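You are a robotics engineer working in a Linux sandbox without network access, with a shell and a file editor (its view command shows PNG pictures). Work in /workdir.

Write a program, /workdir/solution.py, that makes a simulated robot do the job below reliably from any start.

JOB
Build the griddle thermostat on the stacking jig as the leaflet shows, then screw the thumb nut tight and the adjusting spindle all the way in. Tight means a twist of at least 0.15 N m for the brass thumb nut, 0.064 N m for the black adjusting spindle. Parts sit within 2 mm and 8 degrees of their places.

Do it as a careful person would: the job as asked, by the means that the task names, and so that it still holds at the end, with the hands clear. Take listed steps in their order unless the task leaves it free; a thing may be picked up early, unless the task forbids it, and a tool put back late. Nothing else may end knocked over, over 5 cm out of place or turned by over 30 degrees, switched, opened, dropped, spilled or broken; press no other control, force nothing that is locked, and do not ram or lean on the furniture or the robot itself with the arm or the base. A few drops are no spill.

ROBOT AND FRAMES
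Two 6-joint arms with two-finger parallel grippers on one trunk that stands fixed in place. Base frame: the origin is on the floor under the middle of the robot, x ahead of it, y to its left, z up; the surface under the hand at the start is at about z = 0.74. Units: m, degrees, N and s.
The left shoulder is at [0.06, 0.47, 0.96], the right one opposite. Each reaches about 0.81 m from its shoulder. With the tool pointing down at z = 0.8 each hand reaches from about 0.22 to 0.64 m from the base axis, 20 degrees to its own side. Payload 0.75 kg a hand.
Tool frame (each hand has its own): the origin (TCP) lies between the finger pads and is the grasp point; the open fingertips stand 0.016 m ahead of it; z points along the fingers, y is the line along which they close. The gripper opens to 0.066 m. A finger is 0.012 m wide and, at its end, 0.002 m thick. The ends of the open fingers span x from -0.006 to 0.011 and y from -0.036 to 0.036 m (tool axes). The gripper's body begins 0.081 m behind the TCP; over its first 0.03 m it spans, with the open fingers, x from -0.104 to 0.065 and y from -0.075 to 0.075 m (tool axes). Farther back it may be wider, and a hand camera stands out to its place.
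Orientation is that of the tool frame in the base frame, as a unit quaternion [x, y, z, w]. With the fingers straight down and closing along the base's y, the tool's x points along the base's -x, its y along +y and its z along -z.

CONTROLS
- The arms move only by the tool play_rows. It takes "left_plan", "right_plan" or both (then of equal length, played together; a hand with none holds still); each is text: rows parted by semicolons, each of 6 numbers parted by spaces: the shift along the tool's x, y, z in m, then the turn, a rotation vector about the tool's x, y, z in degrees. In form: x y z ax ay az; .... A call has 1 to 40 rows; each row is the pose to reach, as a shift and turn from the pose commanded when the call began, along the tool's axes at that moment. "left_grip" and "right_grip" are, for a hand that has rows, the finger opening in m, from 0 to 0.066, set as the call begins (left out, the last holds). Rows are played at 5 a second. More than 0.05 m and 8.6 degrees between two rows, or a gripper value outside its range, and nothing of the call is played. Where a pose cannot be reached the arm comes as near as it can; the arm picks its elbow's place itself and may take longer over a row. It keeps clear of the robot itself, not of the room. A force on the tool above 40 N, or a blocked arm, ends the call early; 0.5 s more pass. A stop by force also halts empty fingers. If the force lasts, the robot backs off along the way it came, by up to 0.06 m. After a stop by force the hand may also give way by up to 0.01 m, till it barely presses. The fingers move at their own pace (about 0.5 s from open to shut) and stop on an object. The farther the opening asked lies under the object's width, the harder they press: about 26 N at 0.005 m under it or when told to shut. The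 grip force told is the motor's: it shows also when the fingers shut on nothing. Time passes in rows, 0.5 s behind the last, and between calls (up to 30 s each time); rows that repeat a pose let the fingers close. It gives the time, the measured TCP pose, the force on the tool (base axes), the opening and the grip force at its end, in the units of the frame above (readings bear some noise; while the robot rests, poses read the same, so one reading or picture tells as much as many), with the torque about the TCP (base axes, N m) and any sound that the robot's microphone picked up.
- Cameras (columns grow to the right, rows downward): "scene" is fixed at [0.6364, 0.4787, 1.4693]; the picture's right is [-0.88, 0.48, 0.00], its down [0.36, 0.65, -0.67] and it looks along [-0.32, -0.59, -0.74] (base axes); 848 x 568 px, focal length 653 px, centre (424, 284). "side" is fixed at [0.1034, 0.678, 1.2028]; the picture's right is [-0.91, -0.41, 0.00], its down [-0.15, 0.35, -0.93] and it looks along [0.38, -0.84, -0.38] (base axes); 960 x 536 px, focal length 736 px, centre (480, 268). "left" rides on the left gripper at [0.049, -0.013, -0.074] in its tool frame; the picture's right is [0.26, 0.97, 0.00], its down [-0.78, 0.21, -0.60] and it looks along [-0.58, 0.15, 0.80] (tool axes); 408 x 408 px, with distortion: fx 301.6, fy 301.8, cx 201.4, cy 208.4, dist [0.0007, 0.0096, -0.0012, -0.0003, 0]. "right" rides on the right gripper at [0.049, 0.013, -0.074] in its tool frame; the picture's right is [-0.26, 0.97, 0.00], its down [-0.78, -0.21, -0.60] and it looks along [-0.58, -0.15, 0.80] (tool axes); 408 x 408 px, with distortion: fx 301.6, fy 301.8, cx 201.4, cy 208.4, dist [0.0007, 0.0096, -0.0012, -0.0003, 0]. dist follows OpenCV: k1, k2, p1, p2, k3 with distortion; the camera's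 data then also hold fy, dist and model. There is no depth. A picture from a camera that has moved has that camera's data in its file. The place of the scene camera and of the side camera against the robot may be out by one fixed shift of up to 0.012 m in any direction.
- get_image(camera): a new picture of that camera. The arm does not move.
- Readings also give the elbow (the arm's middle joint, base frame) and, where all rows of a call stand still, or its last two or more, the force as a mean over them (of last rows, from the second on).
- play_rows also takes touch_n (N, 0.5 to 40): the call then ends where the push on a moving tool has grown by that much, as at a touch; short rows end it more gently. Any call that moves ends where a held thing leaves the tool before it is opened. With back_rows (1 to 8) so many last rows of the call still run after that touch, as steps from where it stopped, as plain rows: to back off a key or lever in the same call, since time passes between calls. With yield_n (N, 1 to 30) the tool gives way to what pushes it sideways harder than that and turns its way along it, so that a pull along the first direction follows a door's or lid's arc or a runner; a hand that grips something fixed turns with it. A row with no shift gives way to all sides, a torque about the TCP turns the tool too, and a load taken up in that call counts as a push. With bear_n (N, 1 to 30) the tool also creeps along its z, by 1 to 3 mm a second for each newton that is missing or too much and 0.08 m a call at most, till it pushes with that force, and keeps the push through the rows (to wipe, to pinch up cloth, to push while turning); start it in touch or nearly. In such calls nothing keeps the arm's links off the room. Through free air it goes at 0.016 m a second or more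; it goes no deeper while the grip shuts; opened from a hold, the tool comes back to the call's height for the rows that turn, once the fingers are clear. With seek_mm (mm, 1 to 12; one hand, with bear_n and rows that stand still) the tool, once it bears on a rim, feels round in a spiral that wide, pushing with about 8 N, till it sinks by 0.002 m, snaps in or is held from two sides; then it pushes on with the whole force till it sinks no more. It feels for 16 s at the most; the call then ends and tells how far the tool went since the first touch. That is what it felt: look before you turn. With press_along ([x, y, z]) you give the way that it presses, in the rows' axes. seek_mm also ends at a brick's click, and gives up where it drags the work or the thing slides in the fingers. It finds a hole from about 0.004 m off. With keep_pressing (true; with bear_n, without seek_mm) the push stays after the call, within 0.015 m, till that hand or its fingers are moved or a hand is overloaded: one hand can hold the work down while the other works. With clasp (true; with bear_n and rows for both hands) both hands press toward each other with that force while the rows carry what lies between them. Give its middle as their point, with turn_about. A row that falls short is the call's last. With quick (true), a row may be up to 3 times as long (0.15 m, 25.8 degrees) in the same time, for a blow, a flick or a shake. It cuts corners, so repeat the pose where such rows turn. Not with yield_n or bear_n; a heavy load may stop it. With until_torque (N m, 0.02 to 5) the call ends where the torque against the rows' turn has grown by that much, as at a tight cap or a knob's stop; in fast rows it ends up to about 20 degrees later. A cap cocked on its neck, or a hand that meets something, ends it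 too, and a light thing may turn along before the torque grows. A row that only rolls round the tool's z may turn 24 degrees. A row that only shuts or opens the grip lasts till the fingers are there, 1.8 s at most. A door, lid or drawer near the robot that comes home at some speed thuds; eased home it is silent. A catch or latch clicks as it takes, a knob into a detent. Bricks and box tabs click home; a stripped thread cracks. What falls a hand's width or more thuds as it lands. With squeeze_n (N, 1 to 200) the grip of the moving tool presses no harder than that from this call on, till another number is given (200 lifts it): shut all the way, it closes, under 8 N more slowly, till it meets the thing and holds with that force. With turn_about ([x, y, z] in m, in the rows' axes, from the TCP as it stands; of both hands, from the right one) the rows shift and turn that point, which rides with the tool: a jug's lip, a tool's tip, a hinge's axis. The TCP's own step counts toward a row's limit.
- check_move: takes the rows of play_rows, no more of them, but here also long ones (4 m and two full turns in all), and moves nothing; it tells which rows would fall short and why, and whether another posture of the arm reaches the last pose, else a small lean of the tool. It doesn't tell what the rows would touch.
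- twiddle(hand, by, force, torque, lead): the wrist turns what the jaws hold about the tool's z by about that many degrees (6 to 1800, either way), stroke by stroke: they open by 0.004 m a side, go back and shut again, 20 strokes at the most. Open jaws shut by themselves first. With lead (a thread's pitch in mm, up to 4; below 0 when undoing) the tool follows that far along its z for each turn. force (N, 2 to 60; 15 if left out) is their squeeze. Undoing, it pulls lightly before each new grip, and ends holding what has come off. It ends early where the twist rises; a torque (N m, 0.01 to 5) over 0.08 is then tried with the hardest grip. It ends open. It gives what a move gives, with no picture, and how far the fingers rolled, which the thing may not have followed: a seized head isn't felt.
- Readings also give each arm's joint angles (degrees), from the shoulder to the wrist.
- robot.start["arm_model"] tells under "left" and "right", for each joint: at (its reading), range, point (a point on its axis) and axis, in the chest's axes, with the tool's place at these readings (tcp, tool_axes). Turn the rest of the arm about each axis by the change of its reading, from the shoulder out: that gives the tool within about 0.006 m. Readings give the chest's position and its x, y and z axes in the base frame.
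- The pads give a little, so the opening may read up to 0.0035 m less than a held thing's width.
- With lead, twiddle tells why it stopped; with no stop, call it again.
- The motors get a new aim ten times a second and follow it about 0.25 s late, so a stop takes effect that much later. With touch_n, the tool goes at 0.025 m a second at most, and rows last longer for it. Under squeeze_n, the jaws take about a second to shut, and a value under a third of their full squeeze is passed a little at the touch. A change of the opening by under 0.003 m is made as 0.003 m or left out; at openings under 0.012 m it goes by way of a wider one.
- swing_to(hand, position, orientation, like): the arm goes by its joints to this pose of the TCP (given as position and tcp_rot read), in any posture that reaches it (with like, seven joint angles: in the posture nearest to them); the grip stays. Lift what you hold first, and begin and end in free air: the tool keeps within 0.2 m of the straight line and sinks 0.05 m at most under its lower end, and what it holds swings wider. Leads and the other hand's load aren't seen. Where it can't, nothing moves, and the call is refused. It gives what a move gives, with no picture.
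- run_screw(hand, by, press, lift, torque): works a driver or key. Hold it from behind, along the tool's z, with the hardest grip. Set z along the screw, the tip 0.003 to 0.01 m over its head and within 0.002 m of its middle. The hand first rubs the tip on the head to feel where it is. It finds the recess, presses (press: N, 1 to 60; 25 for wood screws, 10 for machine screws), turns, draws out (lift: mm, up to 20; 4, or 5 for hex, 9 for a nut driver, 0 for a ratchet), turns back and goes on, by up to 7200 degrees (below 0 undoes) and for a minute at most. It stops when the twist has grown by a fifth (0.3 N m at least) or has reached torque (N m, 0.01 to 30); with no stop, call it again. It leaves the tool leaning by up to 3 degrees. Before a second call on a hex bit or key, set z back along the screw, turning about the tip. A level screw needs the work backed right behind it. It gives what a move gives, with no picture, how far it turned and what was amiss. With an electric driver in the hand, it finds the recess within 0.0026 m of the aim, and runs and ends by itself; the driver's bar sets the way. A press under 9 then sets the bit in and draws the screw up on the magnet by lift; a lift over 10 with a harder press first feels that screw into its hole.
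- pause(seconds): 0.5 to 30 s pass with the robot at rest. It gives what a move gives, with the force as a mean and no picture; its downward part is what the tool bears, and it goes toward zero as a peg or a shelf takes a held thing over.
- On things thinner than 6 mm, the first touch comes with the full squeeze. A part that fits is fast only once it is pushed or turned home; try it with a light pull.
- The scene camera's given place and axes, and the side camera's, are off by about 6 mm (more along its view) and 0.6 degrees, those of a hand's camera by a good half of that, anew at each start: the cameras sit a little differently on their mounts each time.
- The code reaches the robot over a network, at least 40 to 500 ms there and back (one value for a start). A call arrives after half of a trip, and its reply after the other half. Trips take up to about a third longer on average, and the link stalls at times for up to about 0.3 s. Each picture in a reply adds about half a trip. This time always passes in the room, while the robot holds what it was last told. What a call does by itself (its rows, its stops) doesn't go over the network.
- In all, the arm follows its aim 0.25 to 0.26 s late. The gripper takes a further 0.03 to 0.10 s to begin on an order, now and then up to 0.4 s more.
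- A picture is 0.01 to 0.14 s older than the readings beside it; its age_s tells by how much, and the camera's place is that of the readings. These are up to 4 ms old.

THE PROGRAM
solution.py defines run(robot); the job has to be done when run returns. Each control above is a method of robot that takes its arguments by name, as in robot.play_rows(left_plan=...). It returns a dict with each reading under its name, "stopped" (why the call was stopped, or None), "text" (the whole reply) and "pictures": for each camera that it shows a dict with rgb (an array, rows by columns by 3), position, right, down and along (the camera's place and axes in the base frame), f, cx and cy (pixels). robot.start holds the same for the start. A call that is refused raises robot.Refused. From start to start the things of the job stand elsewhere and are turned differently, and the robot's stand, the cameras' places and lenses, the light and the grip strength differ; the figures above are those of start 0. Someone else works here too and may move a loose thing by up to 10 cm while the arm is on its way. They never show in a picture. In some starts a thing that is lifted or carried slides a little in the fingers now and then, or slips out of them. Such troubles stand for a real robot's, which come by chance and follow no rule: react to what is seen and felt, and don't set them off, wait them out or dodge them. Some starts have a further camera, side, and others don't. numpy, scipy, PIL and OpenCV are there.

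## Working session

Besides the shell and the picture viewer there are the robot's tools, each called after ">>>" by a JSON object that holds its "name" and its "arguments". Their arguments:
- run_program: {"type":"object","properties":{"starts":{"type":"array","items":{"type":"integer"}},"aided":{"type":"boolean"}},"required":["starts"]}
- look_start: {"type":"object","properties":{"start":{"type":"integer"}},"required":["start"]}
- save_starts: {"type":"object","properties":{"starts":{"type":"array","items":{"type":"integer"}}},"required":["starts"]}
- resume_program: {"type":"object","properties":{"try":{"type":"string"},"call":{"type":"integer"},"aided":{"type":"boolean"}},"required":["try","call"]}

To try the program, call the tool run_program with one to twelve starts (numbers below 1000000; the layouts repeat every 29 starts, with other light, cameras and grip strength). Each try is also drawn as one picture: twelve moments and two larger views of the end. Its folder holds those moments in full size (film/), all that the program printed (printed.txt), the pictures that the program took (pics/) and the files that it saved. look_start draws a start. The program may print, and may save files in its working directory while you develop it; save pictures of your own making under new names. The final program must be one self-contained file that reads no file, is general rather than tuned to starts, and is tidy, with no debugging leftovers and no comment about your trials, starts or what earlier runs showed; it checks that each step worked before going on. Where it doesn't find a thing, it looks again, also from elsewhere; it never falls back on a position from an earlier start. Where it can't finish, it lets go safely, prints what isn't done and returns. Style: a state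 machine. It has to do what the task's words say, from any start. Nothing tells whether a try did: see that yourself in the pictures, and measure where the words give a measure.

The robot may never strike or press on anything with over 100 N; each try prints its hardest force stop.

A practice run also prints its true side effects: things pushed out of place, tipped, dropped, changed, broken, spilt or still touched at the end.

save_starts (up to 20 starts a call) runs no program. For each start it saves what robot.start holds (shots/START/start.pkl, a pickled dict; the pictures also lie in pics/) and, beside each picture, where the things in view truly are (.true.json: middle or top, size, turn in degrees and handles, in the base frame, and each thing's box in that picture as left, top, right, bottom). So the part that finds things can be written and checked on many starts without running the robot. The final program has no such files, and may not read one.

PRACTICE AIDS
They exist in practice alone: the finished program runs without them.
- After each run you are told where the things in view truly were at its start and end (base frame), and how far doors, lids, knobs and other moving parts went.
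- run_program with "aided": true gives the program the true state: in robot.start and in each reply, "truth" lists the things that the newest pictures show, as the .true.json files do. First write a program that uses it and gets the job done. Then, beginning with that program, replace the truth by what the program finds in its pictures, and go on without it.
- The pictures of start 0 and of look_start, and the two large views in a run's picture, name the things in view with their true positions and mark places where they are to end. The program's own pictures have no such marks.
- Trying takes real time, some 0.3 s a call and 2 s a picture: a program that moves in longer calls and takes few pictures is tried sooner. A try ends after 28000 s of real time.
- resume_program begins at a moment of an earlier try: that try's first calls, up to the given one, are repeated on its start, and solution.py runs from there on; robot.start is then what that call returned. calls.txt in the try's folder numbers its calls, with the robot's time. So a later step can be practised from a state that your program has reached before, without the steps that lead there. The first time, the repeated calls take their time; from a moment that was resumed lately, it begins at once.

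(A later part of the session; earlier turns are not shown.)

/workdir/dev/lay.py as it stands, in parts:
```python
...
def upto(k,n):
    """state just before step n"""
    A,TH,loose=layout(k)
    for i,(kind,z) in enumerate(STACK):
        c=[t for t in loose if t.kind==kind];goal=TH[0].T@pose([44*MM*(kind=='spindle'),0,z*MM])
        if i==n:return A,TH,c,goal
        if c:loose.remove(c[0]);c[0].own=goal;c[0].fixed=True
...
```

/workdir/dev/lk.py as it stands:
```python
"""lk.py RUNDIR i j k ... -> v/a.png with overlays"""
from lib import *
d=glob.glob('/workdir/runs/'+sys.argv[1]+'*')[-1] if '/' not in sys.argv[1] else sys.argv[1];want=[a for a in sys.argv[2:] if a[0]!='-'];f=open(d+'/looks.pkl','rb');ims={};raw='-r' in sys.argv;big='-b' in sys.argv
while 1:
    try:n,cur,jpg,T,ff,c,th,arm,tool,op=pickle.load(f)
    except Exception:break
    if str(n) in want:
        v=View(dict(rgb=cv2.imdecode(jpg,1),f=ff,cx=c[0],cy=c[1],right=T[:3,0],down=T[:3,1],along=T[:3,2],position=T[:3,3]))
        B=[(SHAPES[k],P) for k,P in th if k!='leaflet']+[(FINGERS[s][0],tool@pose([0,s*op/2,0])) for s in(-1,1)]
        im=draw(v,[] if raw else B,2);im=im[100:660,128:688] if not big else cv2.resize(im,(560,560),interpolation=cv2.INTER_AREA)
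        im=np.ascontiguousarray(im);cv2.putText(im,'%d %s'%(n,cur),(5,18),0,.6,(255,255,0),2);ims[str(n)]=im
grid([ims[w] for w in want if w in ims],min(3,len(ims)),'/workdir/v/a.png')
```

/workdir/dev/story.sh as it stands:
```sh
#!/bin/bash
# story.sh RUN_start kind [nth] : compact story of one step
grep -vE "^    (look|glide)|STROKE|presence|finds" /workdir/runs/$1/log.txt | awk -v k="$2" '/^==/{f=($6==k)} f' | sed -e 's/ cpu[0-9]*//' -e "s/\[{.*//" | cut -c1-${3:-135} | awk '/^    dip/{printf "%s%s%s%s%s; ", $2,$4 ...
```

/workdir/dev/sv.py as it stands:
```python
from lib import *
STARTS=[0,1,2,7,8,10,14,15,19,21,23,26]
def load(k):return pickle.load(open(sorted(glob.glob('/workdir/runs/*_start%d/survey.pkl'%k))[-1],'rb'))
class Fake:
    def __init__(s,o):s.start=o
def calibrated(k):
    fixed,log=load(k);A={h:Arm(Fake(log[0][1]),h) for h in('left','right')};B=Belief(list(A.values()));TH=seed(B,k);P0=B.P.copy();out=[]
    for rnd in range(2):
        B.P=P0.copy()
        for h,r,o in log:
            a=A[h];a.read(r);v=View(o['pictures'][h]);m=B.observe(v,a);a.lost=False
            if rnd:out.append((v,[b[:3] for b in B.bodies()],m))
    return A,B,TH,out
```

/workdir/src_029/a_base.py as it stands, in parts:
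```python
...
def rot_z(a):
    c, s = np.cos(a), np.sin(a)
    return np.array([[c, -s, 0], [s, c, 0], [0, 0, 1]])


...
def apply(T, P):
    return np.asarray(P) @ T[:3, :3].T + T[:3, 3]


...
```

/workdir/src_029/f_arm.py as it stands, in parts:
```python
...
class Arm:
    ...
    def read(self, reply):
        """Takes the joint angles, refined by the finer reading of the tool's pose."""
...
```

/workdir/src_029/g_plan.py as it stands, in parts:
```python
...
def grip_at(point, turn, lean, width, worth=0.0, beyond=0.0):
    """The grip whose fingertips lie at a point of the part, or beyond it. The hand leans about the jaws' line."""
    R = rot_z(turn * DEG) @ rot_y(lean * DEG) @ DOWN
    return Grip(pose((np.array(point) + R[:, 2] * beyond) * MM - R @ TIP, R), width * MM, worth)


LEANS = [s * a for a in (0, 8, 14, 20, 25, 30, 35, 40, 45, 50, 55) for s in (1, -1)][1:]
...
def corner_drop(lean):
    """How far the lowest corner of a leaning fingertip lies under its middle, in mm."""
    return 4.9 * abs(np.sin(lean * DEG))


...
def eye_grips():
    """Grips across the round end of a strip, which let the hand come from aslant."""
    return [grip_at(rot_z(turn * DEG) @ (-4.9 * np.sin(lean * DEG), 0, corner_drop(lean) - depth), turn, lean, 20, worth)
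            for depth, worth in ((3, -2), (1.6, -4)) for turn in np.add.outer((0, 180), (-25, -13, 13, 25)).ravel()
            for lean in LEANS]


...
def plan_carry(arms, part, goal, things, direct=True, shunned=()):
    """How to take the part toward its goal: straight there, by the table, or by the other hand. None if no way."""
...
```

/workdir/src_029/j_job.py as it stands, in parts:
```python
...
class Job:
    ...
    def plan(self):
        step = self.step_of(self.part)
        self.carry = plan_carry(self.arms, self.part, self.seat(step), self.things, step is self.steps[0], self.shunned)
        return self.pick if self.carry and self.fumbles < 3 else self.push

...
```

View /workdir/runs/029_start118/film.png

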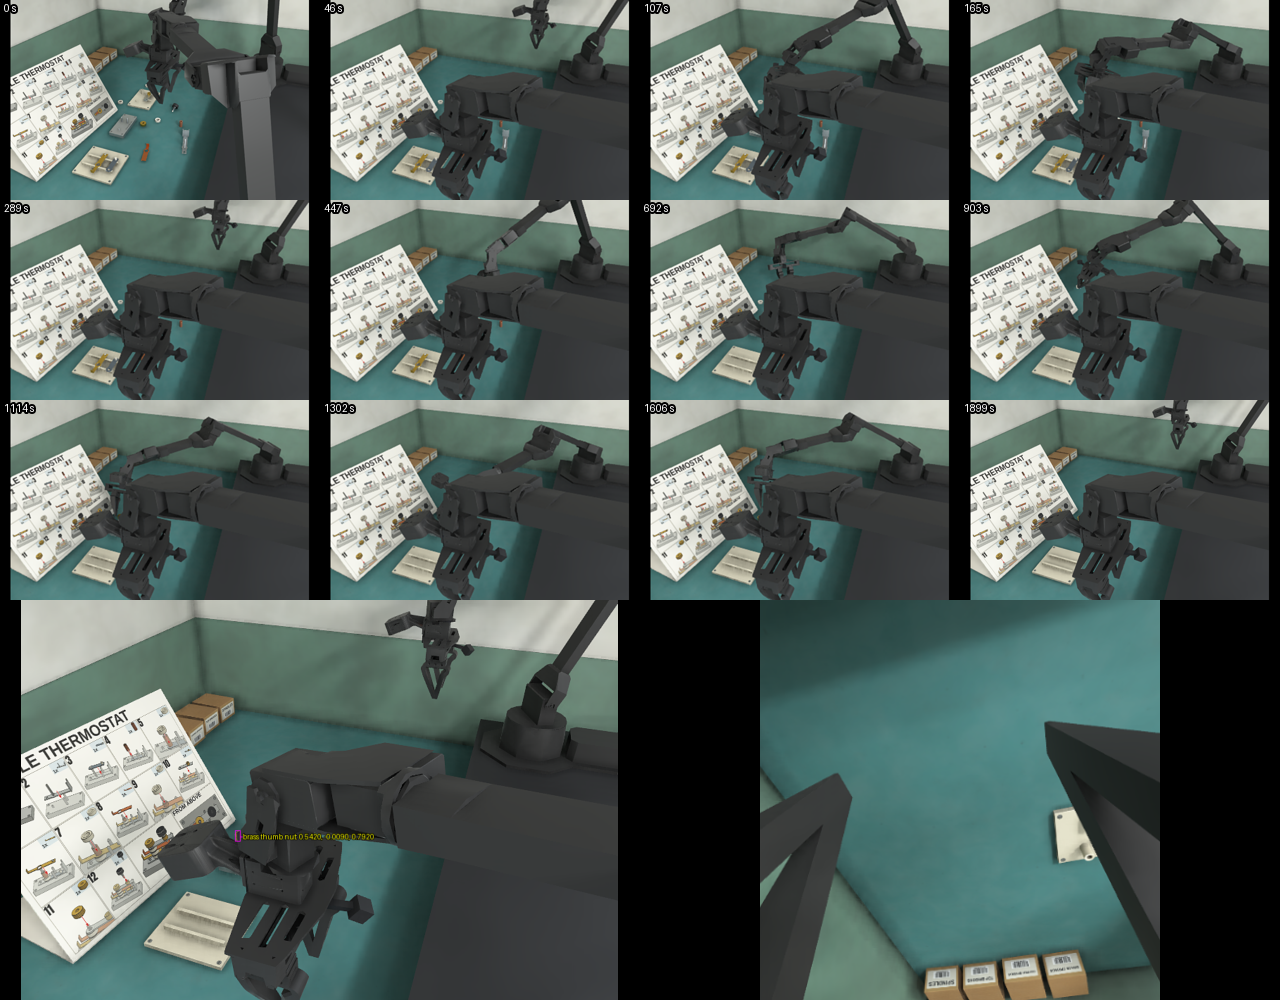

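```bash
cd /workdir/dev && export OPENBLAS_NUM_THREADS=1; awk '/== pick n136/,/== thread n182/' ../runs/029_start118/log.txt | grep -E "glide|look|==" | cut -c1-140 | head -48; n=$(grep -E "^    look" ../runs/029_start118/log.txt | tail -1 | awk '{print $2}'); a=$(awk '/== pick n136/,/== recover/' ../runs/029_start118/log.txt | grep "^    look" | awk '{print $2}' | tr '\n' ' '); echo $a $n; python3 lk.py 029_start118 $a $((n-1)) $n
```

```text
== pick n136 t300 cpu36 bimetal bimetal
    glide n139 l err [-0.3 0.5 0.9 0.3 0.1 -0.2] F [-2.9 2.3 -0.6] op 29.1 ease 21
    look 94 l cam [0.0 0.4 -0.3 0.1 0.1 0.0] part [-0.1 -0.0 -0.0 0.0 -0.0 0.1] *bimet 0.83
    glide n141 l err [0.6 0.1 0.1 -0.1 -0.3 -0.2] F [0.4 -0.5 -0.6] op 29.1 ease 19
    look 95 l cam [0.2 -0.1 -0.1 0.0 0.1 -0.0] part [-0.0 0.0 -0.0 -0.0 -0.0 0.1] *bimet 0.82
    glide n143 l err [1.2 0.0 2.0 -0.1 -0.3 0.0] F [1.2 -0.8 -0.1] op 29.1 ease 17
    glide n144 l err [0.0 0.5 -0.3 0.1 -0.1 -0.0] F [0.4 -0.1 -0.8] op 29.1 ease 17
    glide n146 l err [0.7 0.0 0.5 -0.0 -0.4 0.3] F [2.0 -2.6 0.3] op 0.0 ease 20
== recover n146 t325 cpu37 bimetal bimetal
    glide n148 l err [0.7 -0.4 1.5 -0.2 -0.2 0.3] F [3.4 -2.5 -0.2] op 26.0 ease 23
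== choose n148 t329 cpu37 bimetal bimetal
== locate n148 t329 cpu37 bimetal bimetal
    look 96 l cam [-0.4 0.3 -0.2 0.1 -0.0 0.0] part [0.0 0.0 0.0 0.0 0.0 0.0] 
    look 97 l cam [0.1 -0.1 0.2 -0.0 -0.0 0.0] part [0.0 0.0 0.0 0.0 0.0 0.0] 
    look 98 l cam [-0.3 0.2 -0.2 0.1 -0.0 0.0] part [0.0 0.0 0.0 0.0 0.0 0.0] 
    look 99 l cam [0.1 -0.2 0.2 -0.0 -0.0 0.0] part [0.0 0.0 0.0 0.0 0.0 0.0] 
== plan n154 t337 cpu37 bimetal bimetal
== pick n154 t337 cpu38 bimetal bimetal
    glide n157 l err [-0.8 0.4 0.4 0.0 0.2 -0.1] F [-0.8 0.2 -0.3] op 29.1 ease 33
    look 100 l cam [0.2 0.1 -0.2 0.0 -0.0 0.0] part [-0.2 0.0 -0.0 -0.1 0.3 0.2] *bimet 0.78
    glide n159 l err [-2.0 0.0 1.3 -0.0 0.1 -0.3] F [-2.4 1.8 0.4] op 29.1 ease 30
    look 101 l cam [0.6 0.1 -0.0 0.0 0.0 0.0] part [0.0 0.0 -0.0 -0.1 0.3 0.1] *bimet 0.76
    glide n161 l err [-0.8 0.3 1.2 0.1 0.2 -0.3] F [-1.3 1.0 0.5] op 29.1 ease 29
    glide n162 l err [0.3 -0.1 1.0 -0.0 0.0 -0.1] F [1.7 -1.1 -0.2] op 29.1 ease 29
== recover n163 t353 cpu38 bimetal bimetal
    glide n165 l err [-0.8 0.2 0.5 0.0 0.2 -0.1] F [0.4 -0.4 -0.9] op 26.0 ease 36
== choose n165 t357 cpu38 bimetal bimetal
== locate n165 t357 cpu38 bimetal bimetal
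    look 102 l cam [-0.2 0.0 0.1 0.0 -0.1 0.1] part [0.0 0.0 0.0 0.0 0.0 0.0] 
    look 103 l cam [0.0 -0.1 -0.1 -0.0 0.0 -0.0] part [0.0 0.0 0.0 0.0 0.0 0.0] 
    look 104 l cam [-0.2 0.0 0.1 0.0 -0.0 0.0] part [0.0 0.0 0.0 0.0 0.0 0.0] 
    look 105 l cam [0.0 -0.1 -0.1 -0.0 0.0 0.0] part [0.0 0.0 0.0 0.0 0.0 0.0] 
== plan n171 t366 cpu39 bimetal bimetal
== pick n171 t366 cpu39 bimetal bimetal
    glide n174 l err [0.3 0.3 0.2 0.0 -0.2 -0.0] F [3.9 -3.5 -1.0] op 29.1 ease 43
    look 106 l cam [0.2 -0.2 -0.1 0.0 -0.1 0.0] part [-0.2 0.0 -0.1 0.0 0.2 0.3] *bimet 0.80
    glide n176 l err [-0.7 0.0 0.8 -0.0 0.0 -0.1] F [-1.6 0.7 -0.8] op 29.1 ease 43
    look 107 l cam [-0.3 0.1 -0.0 0.0 0.0 -0.0] part [-0.0 0.0 -0.1 -0.0 0.2 0.1] *bimet 0.77
    glide n178 l err [-1.3 0.4 0.6 0.1 -0.1 -0.2] F [-3.2 2.0 -0.4] op 29.1 ease 43
    glide n179 l err [-0.5 -0.4 0.8 0.1 0.2 -0.3] F [-1.4 1.4 -1.1] op 29.1 ease 42
    glide n181 l err [0.2 0.1 0.3 0.1 0.0 -0.1] F [-1.0 1.3 -0.4] op 18.8 ease 42
    look 108 l cam [0.0 -0.0 -0.1 0.0 -0.0 0.0] part [0.4 -0.1 -0.2 -2.0 0.3 0.4] *bimet 0.80
== route n182 t384 cpu39 bimetal bimetal
== thread n182 t384 cpu39 bimetal bimetal
94 95 316
```

View /workdir/v/a.png

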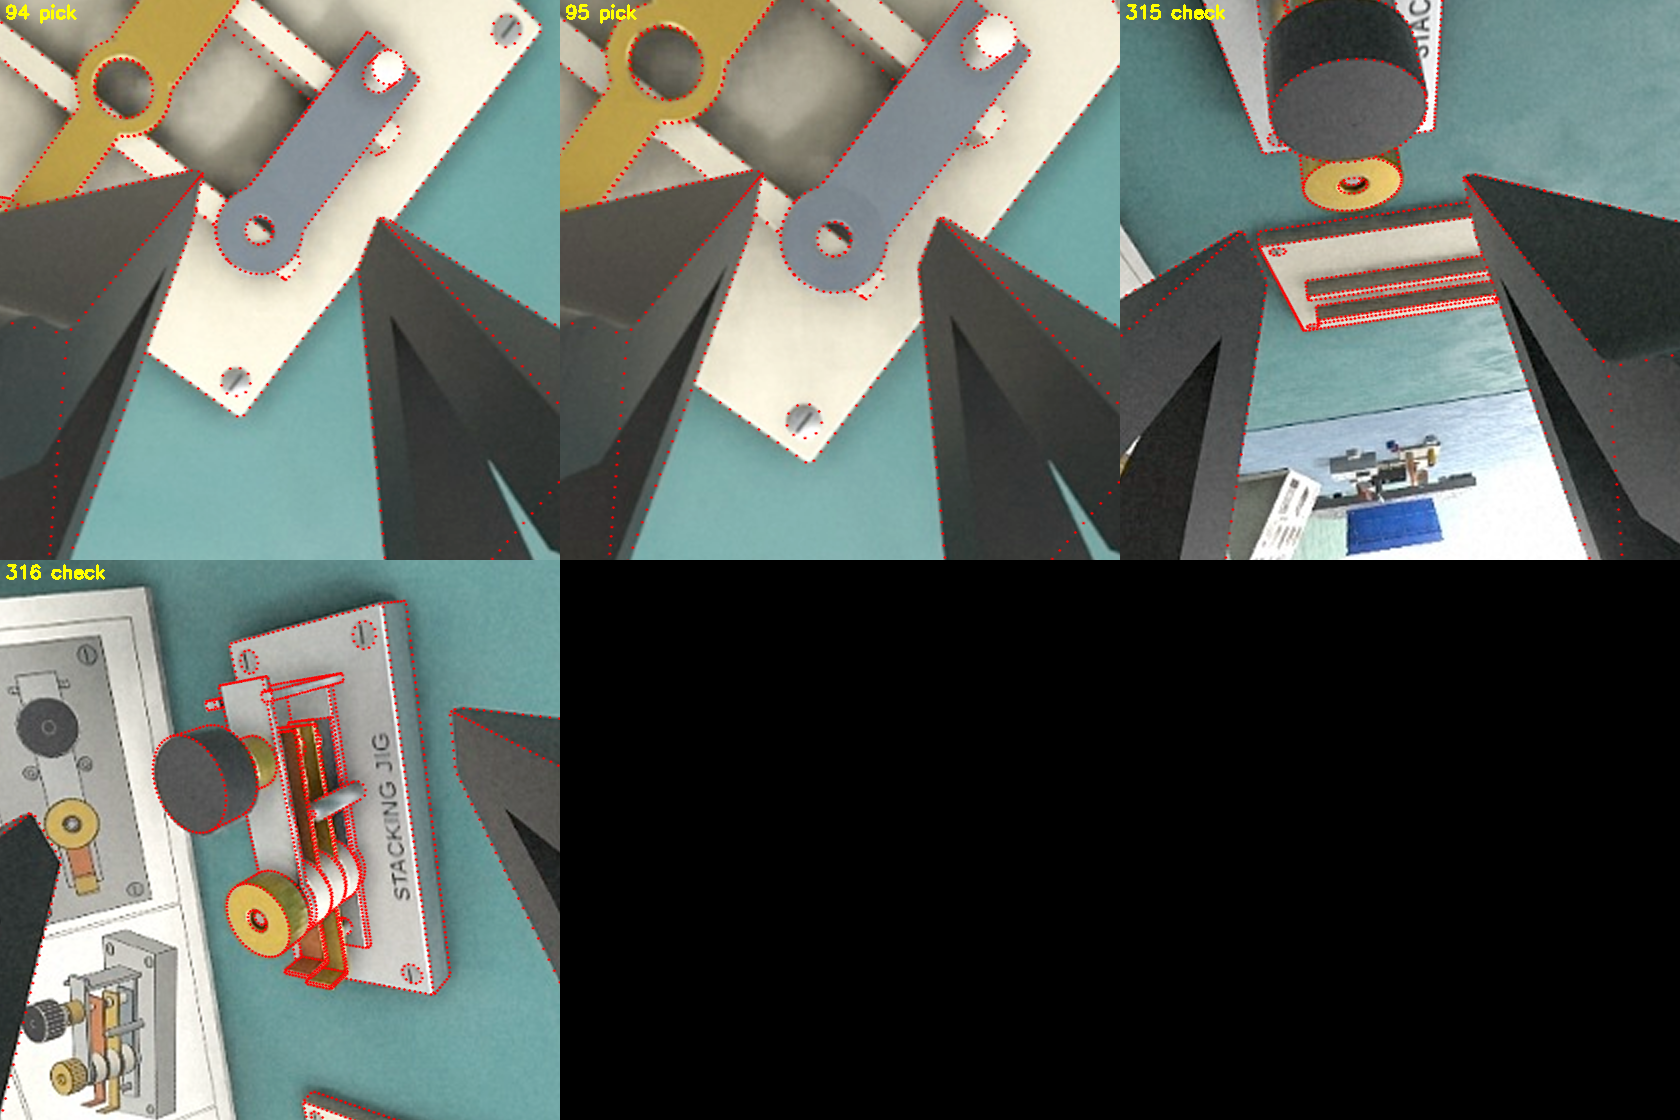

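```bash
cd /workdir && dev/story.sh 029_start123 bimetal; echo; dev/story.sh 029_start111 bimetal; echo; dev/story.sh 029_start112 bridge; echo; dev/story.sh 029_start95 spindle | head -20; echo; dev/story.sh 029_start104 copper; echo; for d in runs/02[89]_start*; do echo -n "${d:5} "; grep -E "^    dip" $d/log.txt | awk '{printf "%s",($2=="True")?"T":"."}'; echo -n "  bimetal: "; awk '/^== plan/{f=($6=="bimetal"&&$7=="bimetal")} /^== route/{f=0} f&&/carry/{printf "%s %s %s%s,%s,%s %s | ",$2,$5,$6,$7,$8,$9,$(NF-5)}' $d/log.txt; echo; done | cut -c1-220
```

```text
   find 1 in 2 : bimetal [437.9 125.2 762.3] y-91 t0 0.5s
   carry goal left score -10.3 tip [2.5 1.2 1.2] z [ 0.52  0.24 -0.82] w20 to [498.2 -61.4 760.7] y-90
== pick n169 t407 bimetal bimetal
pick: the bimetal is not in the hand as it should be
== recover n181 t440 bimetal bimetal
   find 1 in 2 : bimetal [406.8 93.2 754.9] y-140 t20 0.5s
   carry goal right score -4.1 tip [-0.7 0.2 -2.3] z [-0.14  0.03 -0.99] w20 to [498.3 -61.4 760.6] y-90
== pick n189 t454 bimetal bimetal
   carry goal right score -1.5 tip [-0.8 0.2 -2.1] z [-0.15  0.03 -0.99] w20 to [498.2 -61.4 760.6] y-90
== thread n203 t485 bimetal bimetal
False5[1.3 1.1 -1.1]; True3[-1.0 -0.4 -3.8]; 
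== lower n225 t526 bimetal bimetal
CHECK bimetal [0.1 -0.5 0.2 -0.0 -2.4 -0.5] accept []

   find 1 in 2 : bimetal [481.6 179.4 760.7] y-92 t2 0.9s
   carry table left score -2.1 tip [27.0 0.0 -0.6] z [ 0.5  -0.   -0.87] w16 to [480.1 213.0 757.1] y-89
== pick n130 t304 bimetal bimetal
   carry table left score -0.8 tip [26.9 -0.0 -0.7] z [ 0.5   0.01 -0.87] w16 to [480.1 213.0 757.1] y-89
== lay_down n141 t330 bimetal bimetal
   find 1 in 2 : bimetal [480.6 193.0 761.6] y-90 t0 0.7s
   carry goal left score -5.5 tip [2.7 0.6 -0.2] z [ 0.56  0.13 -0.82] w20 to [544.5 -6.2 760.5] y-90
== pick n156 t357 bimetal bimetal
   carry goal left score -2.5 tip [1.2 0.3 -0.7] z [ 0.54  0.11 -0.83] w20 to [544.5 -6.2 760.5] y-90
== thread n167 t377 bimetal bimetal
True2[-0.7 1.6 -6.1]; 
== lower n179 t394 bimetal bimetal
CHECK bimetal [0.2 -0.3 0.1 -0.2 -2.0 0.8] accept []

   find 1 in 2 : bridge [500.6 -236.9 755.1] y-87 t0 0.9s
   carry goal right score -3.1 tip [44.0 0.0 4.0] z [ 0.    0.14 -0.99] w15 to [495.3 -7.9 784.3] y-90
== pick n447 t824 bridge bridge
   carry goal right score -0.0 tip [44.0 -0.7 4.0] z [-0.    0.14 -0.99] w15 to [495.3 -7.9 784.3] y-90
== thread n458 t845 bridge bridge
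   !! n459 stopped in row 5 (right hand): the held thing left the tool; the commanded pose is now the measured one ['stopped in row 5 (
thread: stopped in row 5 (right hand): the held thing left the tool; the commanded pose is now the measured one
== recover n460 t848 bridge bridge
   find 1 in 2 : bridge [500.4 -235.1 755.0] y-87 t0 1.2s
   carry goal right score -3.2 tip [44.0 0.0 4.5] z [ 0.    0.24 -0.97] w15 to [495.3 -7.9 784.3] y-90
== pick n468 t864 bridge bridge
   carry goal right score -0.0 tip [44.0 0.1 4.7] z [ 0.    0.22 -0.98] w15 to [495.3 -7.9 784.3] y-90
== thread n479 t885 bridge bridge
True2[-0.6 -1.0 -4.5]; 
== lower n491 t902 bridge bridge
CHECK bridge [-0.0 -0.5 0.8 0.6 -0.1 0.3] accept []

   find 1 in 2 : spindle [497.9 91.4 752.5] y-75 t90 0.6s
   carry table left score -4.6 tip [-3.5 0.0 30.3] z [-1.    0.    0.09] w25 to [438.3 14.3 742.1] y109
== pick n648 t1443 spindle spindle
   carry table left score -4.1 tip [-4.6 0.1 30.1] z [-1.    0.    0.09] w25 to [444.3 -31.7 742.1] y79
== lay_down n662 t1477 spindle spindle
   find 1 in 2 : spindle [430.6 -40.0 751.4] y-147 t66 0.6s
   carry goal right score -2.3 tip [0.0 0.0 28.0] z [-0.82  0.   -0.57] w25 to [499.5 -57.5 785.0] y-91
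== pick n678 t1516 spindle spindle
   carry goal right score -1.9 tip [-0.1 -0.2 28.1] z [-0.82  0.   -0.57] w25 to [499.5 -57.5 785.0] y-91
== thread n692 t1549 spindle spindle
True6[-0.1 -1.5 -4.1]; 
== lower n708 t1576 spindle spindle
CHECK spindle [-0.0 0.1 -0.5 -0.2 -0.7 -0.5] accept []
== screw n716 t1590 spindle spindle
   !! n770 stopped in row 14 (right hand): the torque grew by the amount asked; the commanded pose is now the measured one ['stopped in
   !! n777 stopped in row 20 (right hand): the torque grew by the amount asked; the commanded pose is now the measured one ['stopped in
CHECK spindle [-0.7 -0.8 -6.6 -1.2 -0.3 0.1] accept []

   find 1 in 2 : copper [536.0 45.9 746.1] y122 t4 0.7s
   carry table left score -1.9 tip [21.0 0.0 -1.3] z [-0.34  0.   -0.94] w16 to [379.8 -5.9 741.5] y30
== pick n363 t730 copper copper
   carry table left score -1.0 tip [20.7 0.1 -1.4] z [-0.34 -0.02 -0.94] w16 to [379.8 -5.9 743.5] y30
== lay_down n378 t771 copper copper
   find 1 in 2 : copper [391.1 -0.4 746.0] y30 t4 0.6s
   carry goal left score -3.3 tip [17.0 0.0 0.3] z [ 0.5  -0.   -0.87] w16 to [494.2 -9.8 774.8] y-90
== pick n393 t802 copper copper
   carry goal left score -0.8 tip [16.9 -0.1 0.3] z [ 0.51 -0.01 -0.86] w16 to [494.2 -9.8 774.8] y-90
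== thread n406 t828 copper copper
True6[-0.8 0.5 -2.7]; 
== lower n423 t860 copper copper
CHECK copper [0.5 -0.1 0.8 -0.3 -1.6 0.2] accept []

028_start100   bimetal: 
028_start101 TTT.T....T.TTTT.TT  bimetal: goal -3.1 tip[14.0,0.0,-0.6] w16 | 
028_start102 TTTTT.T.TTTTT  bimetal: goal -10.8 tip[2.2,1.0,0.9] w20 | table -0.8 tip[27.0,0.0,-1.8] w16 | goal -6.1 tip[2.7,0.6,-0.2] w20 | 
028_start106 TTTTT.TTTTTT  bimetal: goal -2.7 tip[14.0,0.0,-0.9] w16 | 
028_start107 TTTT.TT...................TTTT.T  bimetal: table -1.5 tip[14.0,0.0,-1.4] w16 | goal -5.1 tip[44.0,0.0,2.1] w7 | 
028_start108 TTT.T..T.T....TTTT.............T  bimetal: goal -3.1 tip[14.0,0.0,-0.6] w16 | 
028_start110 T.TT.TT.T...T.........TTTTT.T  bimetal: table -1.9 tip[27.0,0.0,-0.9] w16 | goal -11.8 tip[3.6,1.7,1.0] w20 | goal -9.8 tip[3.6,1.7,1.0] w20 | 
028_start90 TTT.T.TT..T..................TTTT  bimetal: goal -9.9 tip[14.0,0.0,0.8] w16 | 
028_start93 TTTTTT.TTTT...T  bimetal: goal -9.8 tip[11.0,0.0,1.7] w16 | 
028_start94   bimetal: 
029_start104 TTTTTTT.TTTT  bimetal: goal -3.1 tip[14.0,0.0,-0.6] w16 | 
029_start111 TT.TTT.T.TTTTT  bimetal: table -2.1 tip[27.0,0.0,-0.6] w16 | goal -5.5 tip[2.7,0.6,-0.2] w20 | 
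029_start112 TTTTTTTTTTT  bimetal: goal -3.1 tip[14.0,0.0,-0.6] w16 | 
029_start114 ....TTTT..TTT.TTTT  bimetal: goal -3.1 tip[14.0,0.0,-0.6] w16 | 
029_start115 .TTTT.T.T...TTTTT  bimetal: goal -7.0 tip[17.0,0.0,0.3] w16 | 
029_start118 TTTT.TTT.TTTT  bimetal: goal -9.9 tip[2.2,1.0,0.9] w20 | goal -4.6 tip[2.2,1.0,-0.6] w20 | goal -4.9 tip[2.7,0.6,-0.2] w20 | 
029_start123 T.TTT...TTTTTTT  bimetal: goal -10.3 tip[2.5,1.2,1.2] w20 | goal -4.1 tip[-0.7,0.2,-2.3] w20 | 
029_start129 TTTT.TT.TTTTT  bimetal: goal -3.5 tip[14.0,0.0,-0.6] w16 | 
029_start95 ..TT.T.T.T.TTTTT  bimetal: goal -3.5 tip[14.0,0.0,-0.2] w16 | 
029_start97 T.TTT.T.TT.TTTT  bimetal: goal -10.0 tip[2.2,1.0,0.9] w20 | 
```

```bash
cd /workdir && python3 - <<'E'
def sub(f,a,b):
    s=open(f).read();assert s.count(a)==1,(f,a,s.count(a));open(f,'w').write(s.replace(a,b))
sub('src/g_plan.py','''    return [grip_at(rot_z(turn * DEG) @ (-4.9 * np.sin(lean * DEG), 0, corner_drop(lean) - depth), turn, lean, 20, worth)
            for depth, worth in ((3, -2), (1.6, -4)) for turn in np.add.outer((0, 180), (-25, -13, 13, 25)).ravel()
            for lean in LEANS]
''','''    return [grip_at(rot_z(turn * DEG) @ (np.clip(-lean / 9, -3.6, 3.6), 0, corner_drop(lean) - 3), turn, lean, 20, -2)
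            for turn in np.add.outer((0, 180), (-25, -13, 13, 25)).ravel() for lean in LEANS]
''')
E
dev/story.sh 028_start108 spindle | head -16; dev/story.sh 028_start110 ring | sed -n 8,26p; cat dev/t32.py
```

```text
   find 1 in 2 : spindle [522.4 61.9 749.3] y-41 t67 0.7s
   carry table left score -3.3 tip [-3.5 0.0 30.3] z [-1.    0.    0.09] w25 to [558.3 94.3 742.1] y89
== pick n689 t1377 spindle spindle
   carry table left score -1.1 tip [-4.4 0.1 29.9] z [-1.   -0.    0.09] w25 to [558.3 94.3 742.1] y89
== lay_down n704 t1411 spindle spindle
   find 1 in 2 : spindle [548.3 81.6 749.3] y-125 t67 0.6s
   carry goal left score -3.7 tip [0.0 0.0 28.0] z [ 0.71  0.   -0.71] w25 to [490.4 -57.8 785.0] y-90
== pick n719 t1438 spindle spindle
   carry goal left score -1.9 tip [-1.4 0.2 28.3] z [ 0.71  0.02 -0.71] w25 to [490.4 -57.8 785.0] y-90
== thread n732 t1461 spindle spindle
False4[0.7 -0.1 1.1]; False5[1.6 0.8 1.4]; False0[0.9 -0.6 1.2]; False4[0.7 -0.5 1.3]; False5[2.2 0.8 1.1]; False5[0.9 -0.2 1.1]; False5[1.4 0.0 1.0]; False5[1.9 -0.4 1.0]; False4[0.1 0.1 1.1]; 
== back_off n803 t1554 spindle spindle
   carry goal left score -1.9 tip [-1.1 0.3 28.1] z [ 0.71  0.02 -0.7 ] w25 to [490.4 -57.8 785.0] y-90
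== thread n804 t1556 spindle spindle
False5[1.1 0.6 0.9]; False5[2.0 0.5 1.0]; False5[1.9 -1.0 1.1]; False5[0.2 -0.6 0.5]; True1[-0.6 1.6 -5.7]; 
== lower n846 t1608 spindle spindle
CHECK ring [0.1 0.4 -0.5 1.2 -1.1 0.3] accept 
   find 1 in 2 : ring [460.4 106.4 744.0] y-14 t0 0.3s
   carry goal left score -3.7 tip [0.0 0.0 4.0] z [ 0.71  0.   -0.71] w22 to [590.9 -9.2 766.9] y-61
== pick n449 t890 ring ring
   carry goal left score -1.9 tip [-7.1 -0.3 6.6] z [ 0.72  0.   -0.7 ] w22 to [590.9 -9.2 766.9] y-60
== thread n460 t910 ring ring
False5[-0.0 -0.2 -0.7]; False2[1.2 0.4 -1.1]; False3[0.2 -0.4 -0.2]; True3[0.0 -0.3 -1.7]; 
== lower n492 t958 ring ring
== back_off n503 t971 ring ring
   carry goal left score -2.0 tip [-5.0 -0.5 5.8] z [ 0.74 -0.   -0.67] w22 to [591.1 -9.1 766.9] y-61
== thread n504 t974 ring ring
False5[0.0 0.6 -1.2]; False6[-0.5 0.2 -1.6]; False5[0.1 0.6 -1.4]; False1[0.4 -0.9 -1.6]; False1[-0.1 -0.3 -1.4]; False5[0.7 1.3 -1.5]; False4[-0.4 0.0 -1.6]; False6[0.5 0.8 -1.7]; False2[-0.2 0.2 -1.3]; 
== back_off n572 t1068 ring ring
   carry table left score -2.0 tip [-3.9 -0.3 5.5] z [ 0.74 -0.01 -0.68] w22 to [510.0 -0.0 740.0] y0
== lay_down n573 t1070 ring ring
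   find 1 in 2 : ring [506.4 0.3 745.1] y-6 t2 0.2s
   carry goal left score -3.8 tip [0.0 0.0 4.0] z [ 0.71  0.   -0.71] w22 to [591.0 -9.0 766.9] y-61
== pick n587 t1101 ring ring
   carry goal left score -2.1 tip [-1.8 -0.1 5.3] z [ 0.76  0.03 -0.65] w22 to [591.1 -9.0 766.9] y-71
"""full plan listing for strips"""
from lay import *
for k in map(int,sys.argv[1:]):
    out=[];t0=time.time()
    for n in range(11):
        A,TH,c,goal=upto(k,n)
        if not c:continue
        p=c[0]
        for leg in range(2):
            c=plan_carry(A,p,goal,TH)
            if c is None:out.append(p.kind+' NONE');break
            if p.kind in STRIPS or c.score<-9 or c.route!='goal':out.append('%s %s%s %.0f w%.0f x%.0f l%.0f h%.0f'%(p.kind[:4],'' if c.route=='goal' else c.route+str(np.round(c.to[:3,3],2)),c.arm.name[0],c.score,c.grip.width*1e3,apply(c.grip.T,TIP)[0]*1e3,np.arccos(-c.grip.T[2,2])/DEG,(c.to-goal)[2,3]*1e3*(c.route=='goal')))
            if c.route!='table':break
            p.own=c.to
    print(k,'; '.join(out),'%.0fs'%(time.time()-t0),flush=True)
```

```bash
cd /workdir/dev && export OPENBLAS_NUM_THREADS=1; cat > t35.py <<'E'
"""t35.py N [layouts]: plan of step N for the layouts"""
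from lay import *
n=int(sys.argv[1])
for k in map(int,sys.argv[2:]) if sys.argv[2:] else range(29):
    A,TH,c,goal=upto(k,n);p=c[0];out=[]
    for _ in range(3):
        C=plan_carry(A,p,goal,TH)
        if not C:out.append('NONE');break
        out.append('%s %s %.1f %s z%.2f w%.0f'%(C.route,C.arm.name[0],C.score,np.round(apply(C.grip.T,TIP)*1e3,1),C.grip.T[2,2],C.grip.width*1e3))
        if C.route!='table':break
        p.own=C.to
    print(k,' | '.join(out),flush=True)
E
python3 t35.py 1 0 2 3 6 7 10 13 15 20 23 24 26 28 & python3 t35.py 4 0 2 3 10 20 23 24 26 > /tmp/o4; wait; cat /tmp/o4
```

```text
0 goal l -3.1 [14.   0.  -0.6] z-0.87 w16
2 table l -2.3 [27.   0.  -0.6] z-0.87 w16 | goal l -5.5 [ 3.5  0.8 -0.2] z-0.82 w20
3 goal l -9.3 [11.   0.   1.7] z-0.64 w16
6 goal l -9.3 [11.   0.   1.7] z-0.64 w16
7 goal l -9.3 [11.   0.   1.7] z-0.64 w16
10 goal l -9.3 [11.   0.   1.7] z-0.64 w16
13 goal l -3.1 [14.   0.  -0.6] z-0.87 w16
15 goal l -9.3 [11.   0.   1.7] z-0.64 w16
20 table l -2.0 [14.   0.  -0.9] z-0.97 w16 | goal r -3.1 [11.   0.  -2.1] z-1.00 w16
23 table l -2.3 [27.   0.  -0.6] z-0.87 w16 | goal l -10.4 [3.3 1.5 1. ] z-0.57 w20
24 table l -2.4 [17.   0.  -0.9] z-0.91 w16 | goal l -5.5 [ 3.5  0.8 -0.2] z-0.82 w20
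26 goal r -4.8 [11.  0. -3.] z-1.00 w16
28 goal l -6.3 [17.   0.   0.3] z-0.87 w16
0 goal l -3.1 [14.   0.  -0.6] z-0.87 w16
2 goal l -4.9 [-34.4   0.    4.4] z-0.87 w1
3 goal l -5.7 [-34.4   0.    4.8] z-0.82 w1
10 goal l -5.7 [-34.4   0.    4.8] z-0.82 w1
20 table l -2.0 [14.   0.  -0.9] z-0.97 w16 | goal r -2.0 [14.   0.  -1.4] z-0.99 w16
23 goal l -10.9 [-34.4   0.    5.8] z-0.64 w1
24 goal l -4.9 [-34.4   0.    4.4] z-0.87 w1
26 goal r -3.7 [11.   0.  -1.8] z-0.97 w16
```

```bash
cd /workdir && cat > dev/grips.py <<'E'
import re,glob,sys,numpy as np
rows=[]
for f in sorted(glob.glob('runs/02[6-9]_*/log.txt')+glob.glob('runs/03*/log.txt')):
    st=None;plan=None;cur=None
    for l in open(f):
        if l.startswith('=='):w=l.split();st=w[1];kind=w[-1]
        m=re.search(r'carry (\w+) (\w+) score (\S+) tip \[(.*?)\] z \[(.*?)\] w(\d+)',l)
        if m:
            tip=np.array(m[4].split(),float);z=np.array(m[5].split(),float)
            if st=='plan':plan=(kind,tip,z,m[1]);cur=None
            elif plan and m[1]=='goal':cur=[f[5:-8],plan[0],plan[1],plan[2],tip,z,''];rows.append(cur);plan=None
        if l.startswith('    dip') and cur:cur[-1]+='T' if 'True' in l else '.'
for kind in sys.argv[1:]:
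    R=[r for r in rows if r[1]==kind]
    for lo,hi in((0,12),(12,22),(22,32),(32,42),(42,52),(52,200)):
        S=[r for r in R if lo<=np.degrees(np.arccos(-r[3][2]))<hi]
        if not S:continue
        fw=[((r[4]-r[2])[0]*np.sign(r[3][0]+1e-6),(r[4]-r[2])[2]) for r in S];fw=np.array(fw)
        print(kind,lo,hi,'n',len(S),'fwd %.1f+-%.1f min %.1f up %.1f+-%.1f'%(fw[:,0].mean(),fw[:,0].std(),fw[:,0].min(),fw[:,1].mean(),fw[:,1].std()),'dips',sorted([len(r[-1]) for r in S])[::-1][:12])
E
python3 dev/grips.py ring tube nut spindle
```

```text
ring 0 12 n 24 fwd 0.3+-0.5 min -0.9 up -0.0+-0.5 dips [2, 2, 2, 2, 1, 1, 1, 1, 1, 1, 1, 1]
ring 12 22 n 57 fwd 0.0+-0.6 min -1.1 up -0.1+-0.6 dips [2, 2, 2, 2, 2, 2, 2, 2, 2, 2, 2, 1]
ring 22 32 n 11 fwd -0.2+-0.6 min -1.1 up 0.7+-0.7 dips [4, 2, 2, 2, 2, 1, 1, 1, 1, 1, 1]
ring 32 42 n 4 fwd -0.1+-0.6 min -0.6 up 0.9+-0.7 dips [2, 1, 1, 1]
ring 42 52 n 3 fwd -3.3+-2.7 min -7.1 up 1.7+-0.7 dips [18, 13, 1]
tube 0 12 n 9 fwd 0.4+-0.6 min -0.5 up -0.2+-1.2 dips [1, 1, 1, 1, 1, 1, 1, 1, 1]
tube 12 22 n 17 fwd 0.2+-0.5 min -1.0 up -0.5+-1.0 dips [1, 1, 1, 1, 1, 1, 1, 1, 1, 1, 1, 1]
tube 22 32 n 3 fwd 0.2+-0.7 min -0.6 up -0.6+-0.3 dips [2, 1, 1]
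tube 42 52 n 2 fwd -1.5+-0.8 min -2.2 up -0.3+-0.1 dips [1, 1]
tube 52 200 n 2 fwd -1.7+-0.8 min -2.5 up -1.1+-0.4 dips [2, 2]
nut 0 12 n 7 fwd 0.7+-0.4 min 0.2 up -0.3+-0.5 dips [1, 1, 1, 1, 1, 1, 1]
nut 12 22 n 20 fwd 0.3+-0.5 min -0.6 up 0.1+-1.0 dips [1, 1, 1, 1, 1, 1, 1, 1, 1, 1, 1, 1]
nut 22 32 n 2 fwd -0.4+-0.2 min -0.7 up -0.3+-0.7 dips [1, 1]
nut 32 42 n 1 fwd -0.7+-0.0 min -0.7 up 0.5+-0.0 dips [1]
nut 52 200 n 1 fwd 0.1+-0.0 min 0.1 up -5.8+-0.0 dips [2]
spindle 12 22 n 2 fwd 0.1+-0.0 min 0.1 up 0.2+-0.1 dips [1, 1]
spindle 22 32 n 3 fwd -0.8+-0.8 min -2.0 up -0.4+-0.6 dips [1, 1, 1]
spindle 32 42 n 2 fwd -0.3+-0.8 min -1.1 up 0.2+-0.6 dips [1, 1]
spindle 42 52 n 5 fwd 0.3+-1.1 min -1.4 up -0.0+-0.2 dips [14, 1, 1, 1, 1]
spindle 52 200 n 14 fwd 0.3+-0.6 min -0.7 up -0.0+-0.5 dips [4, 2, 2, 2, 1, 1, 1, 1, 1, 1, 1, 1]
```

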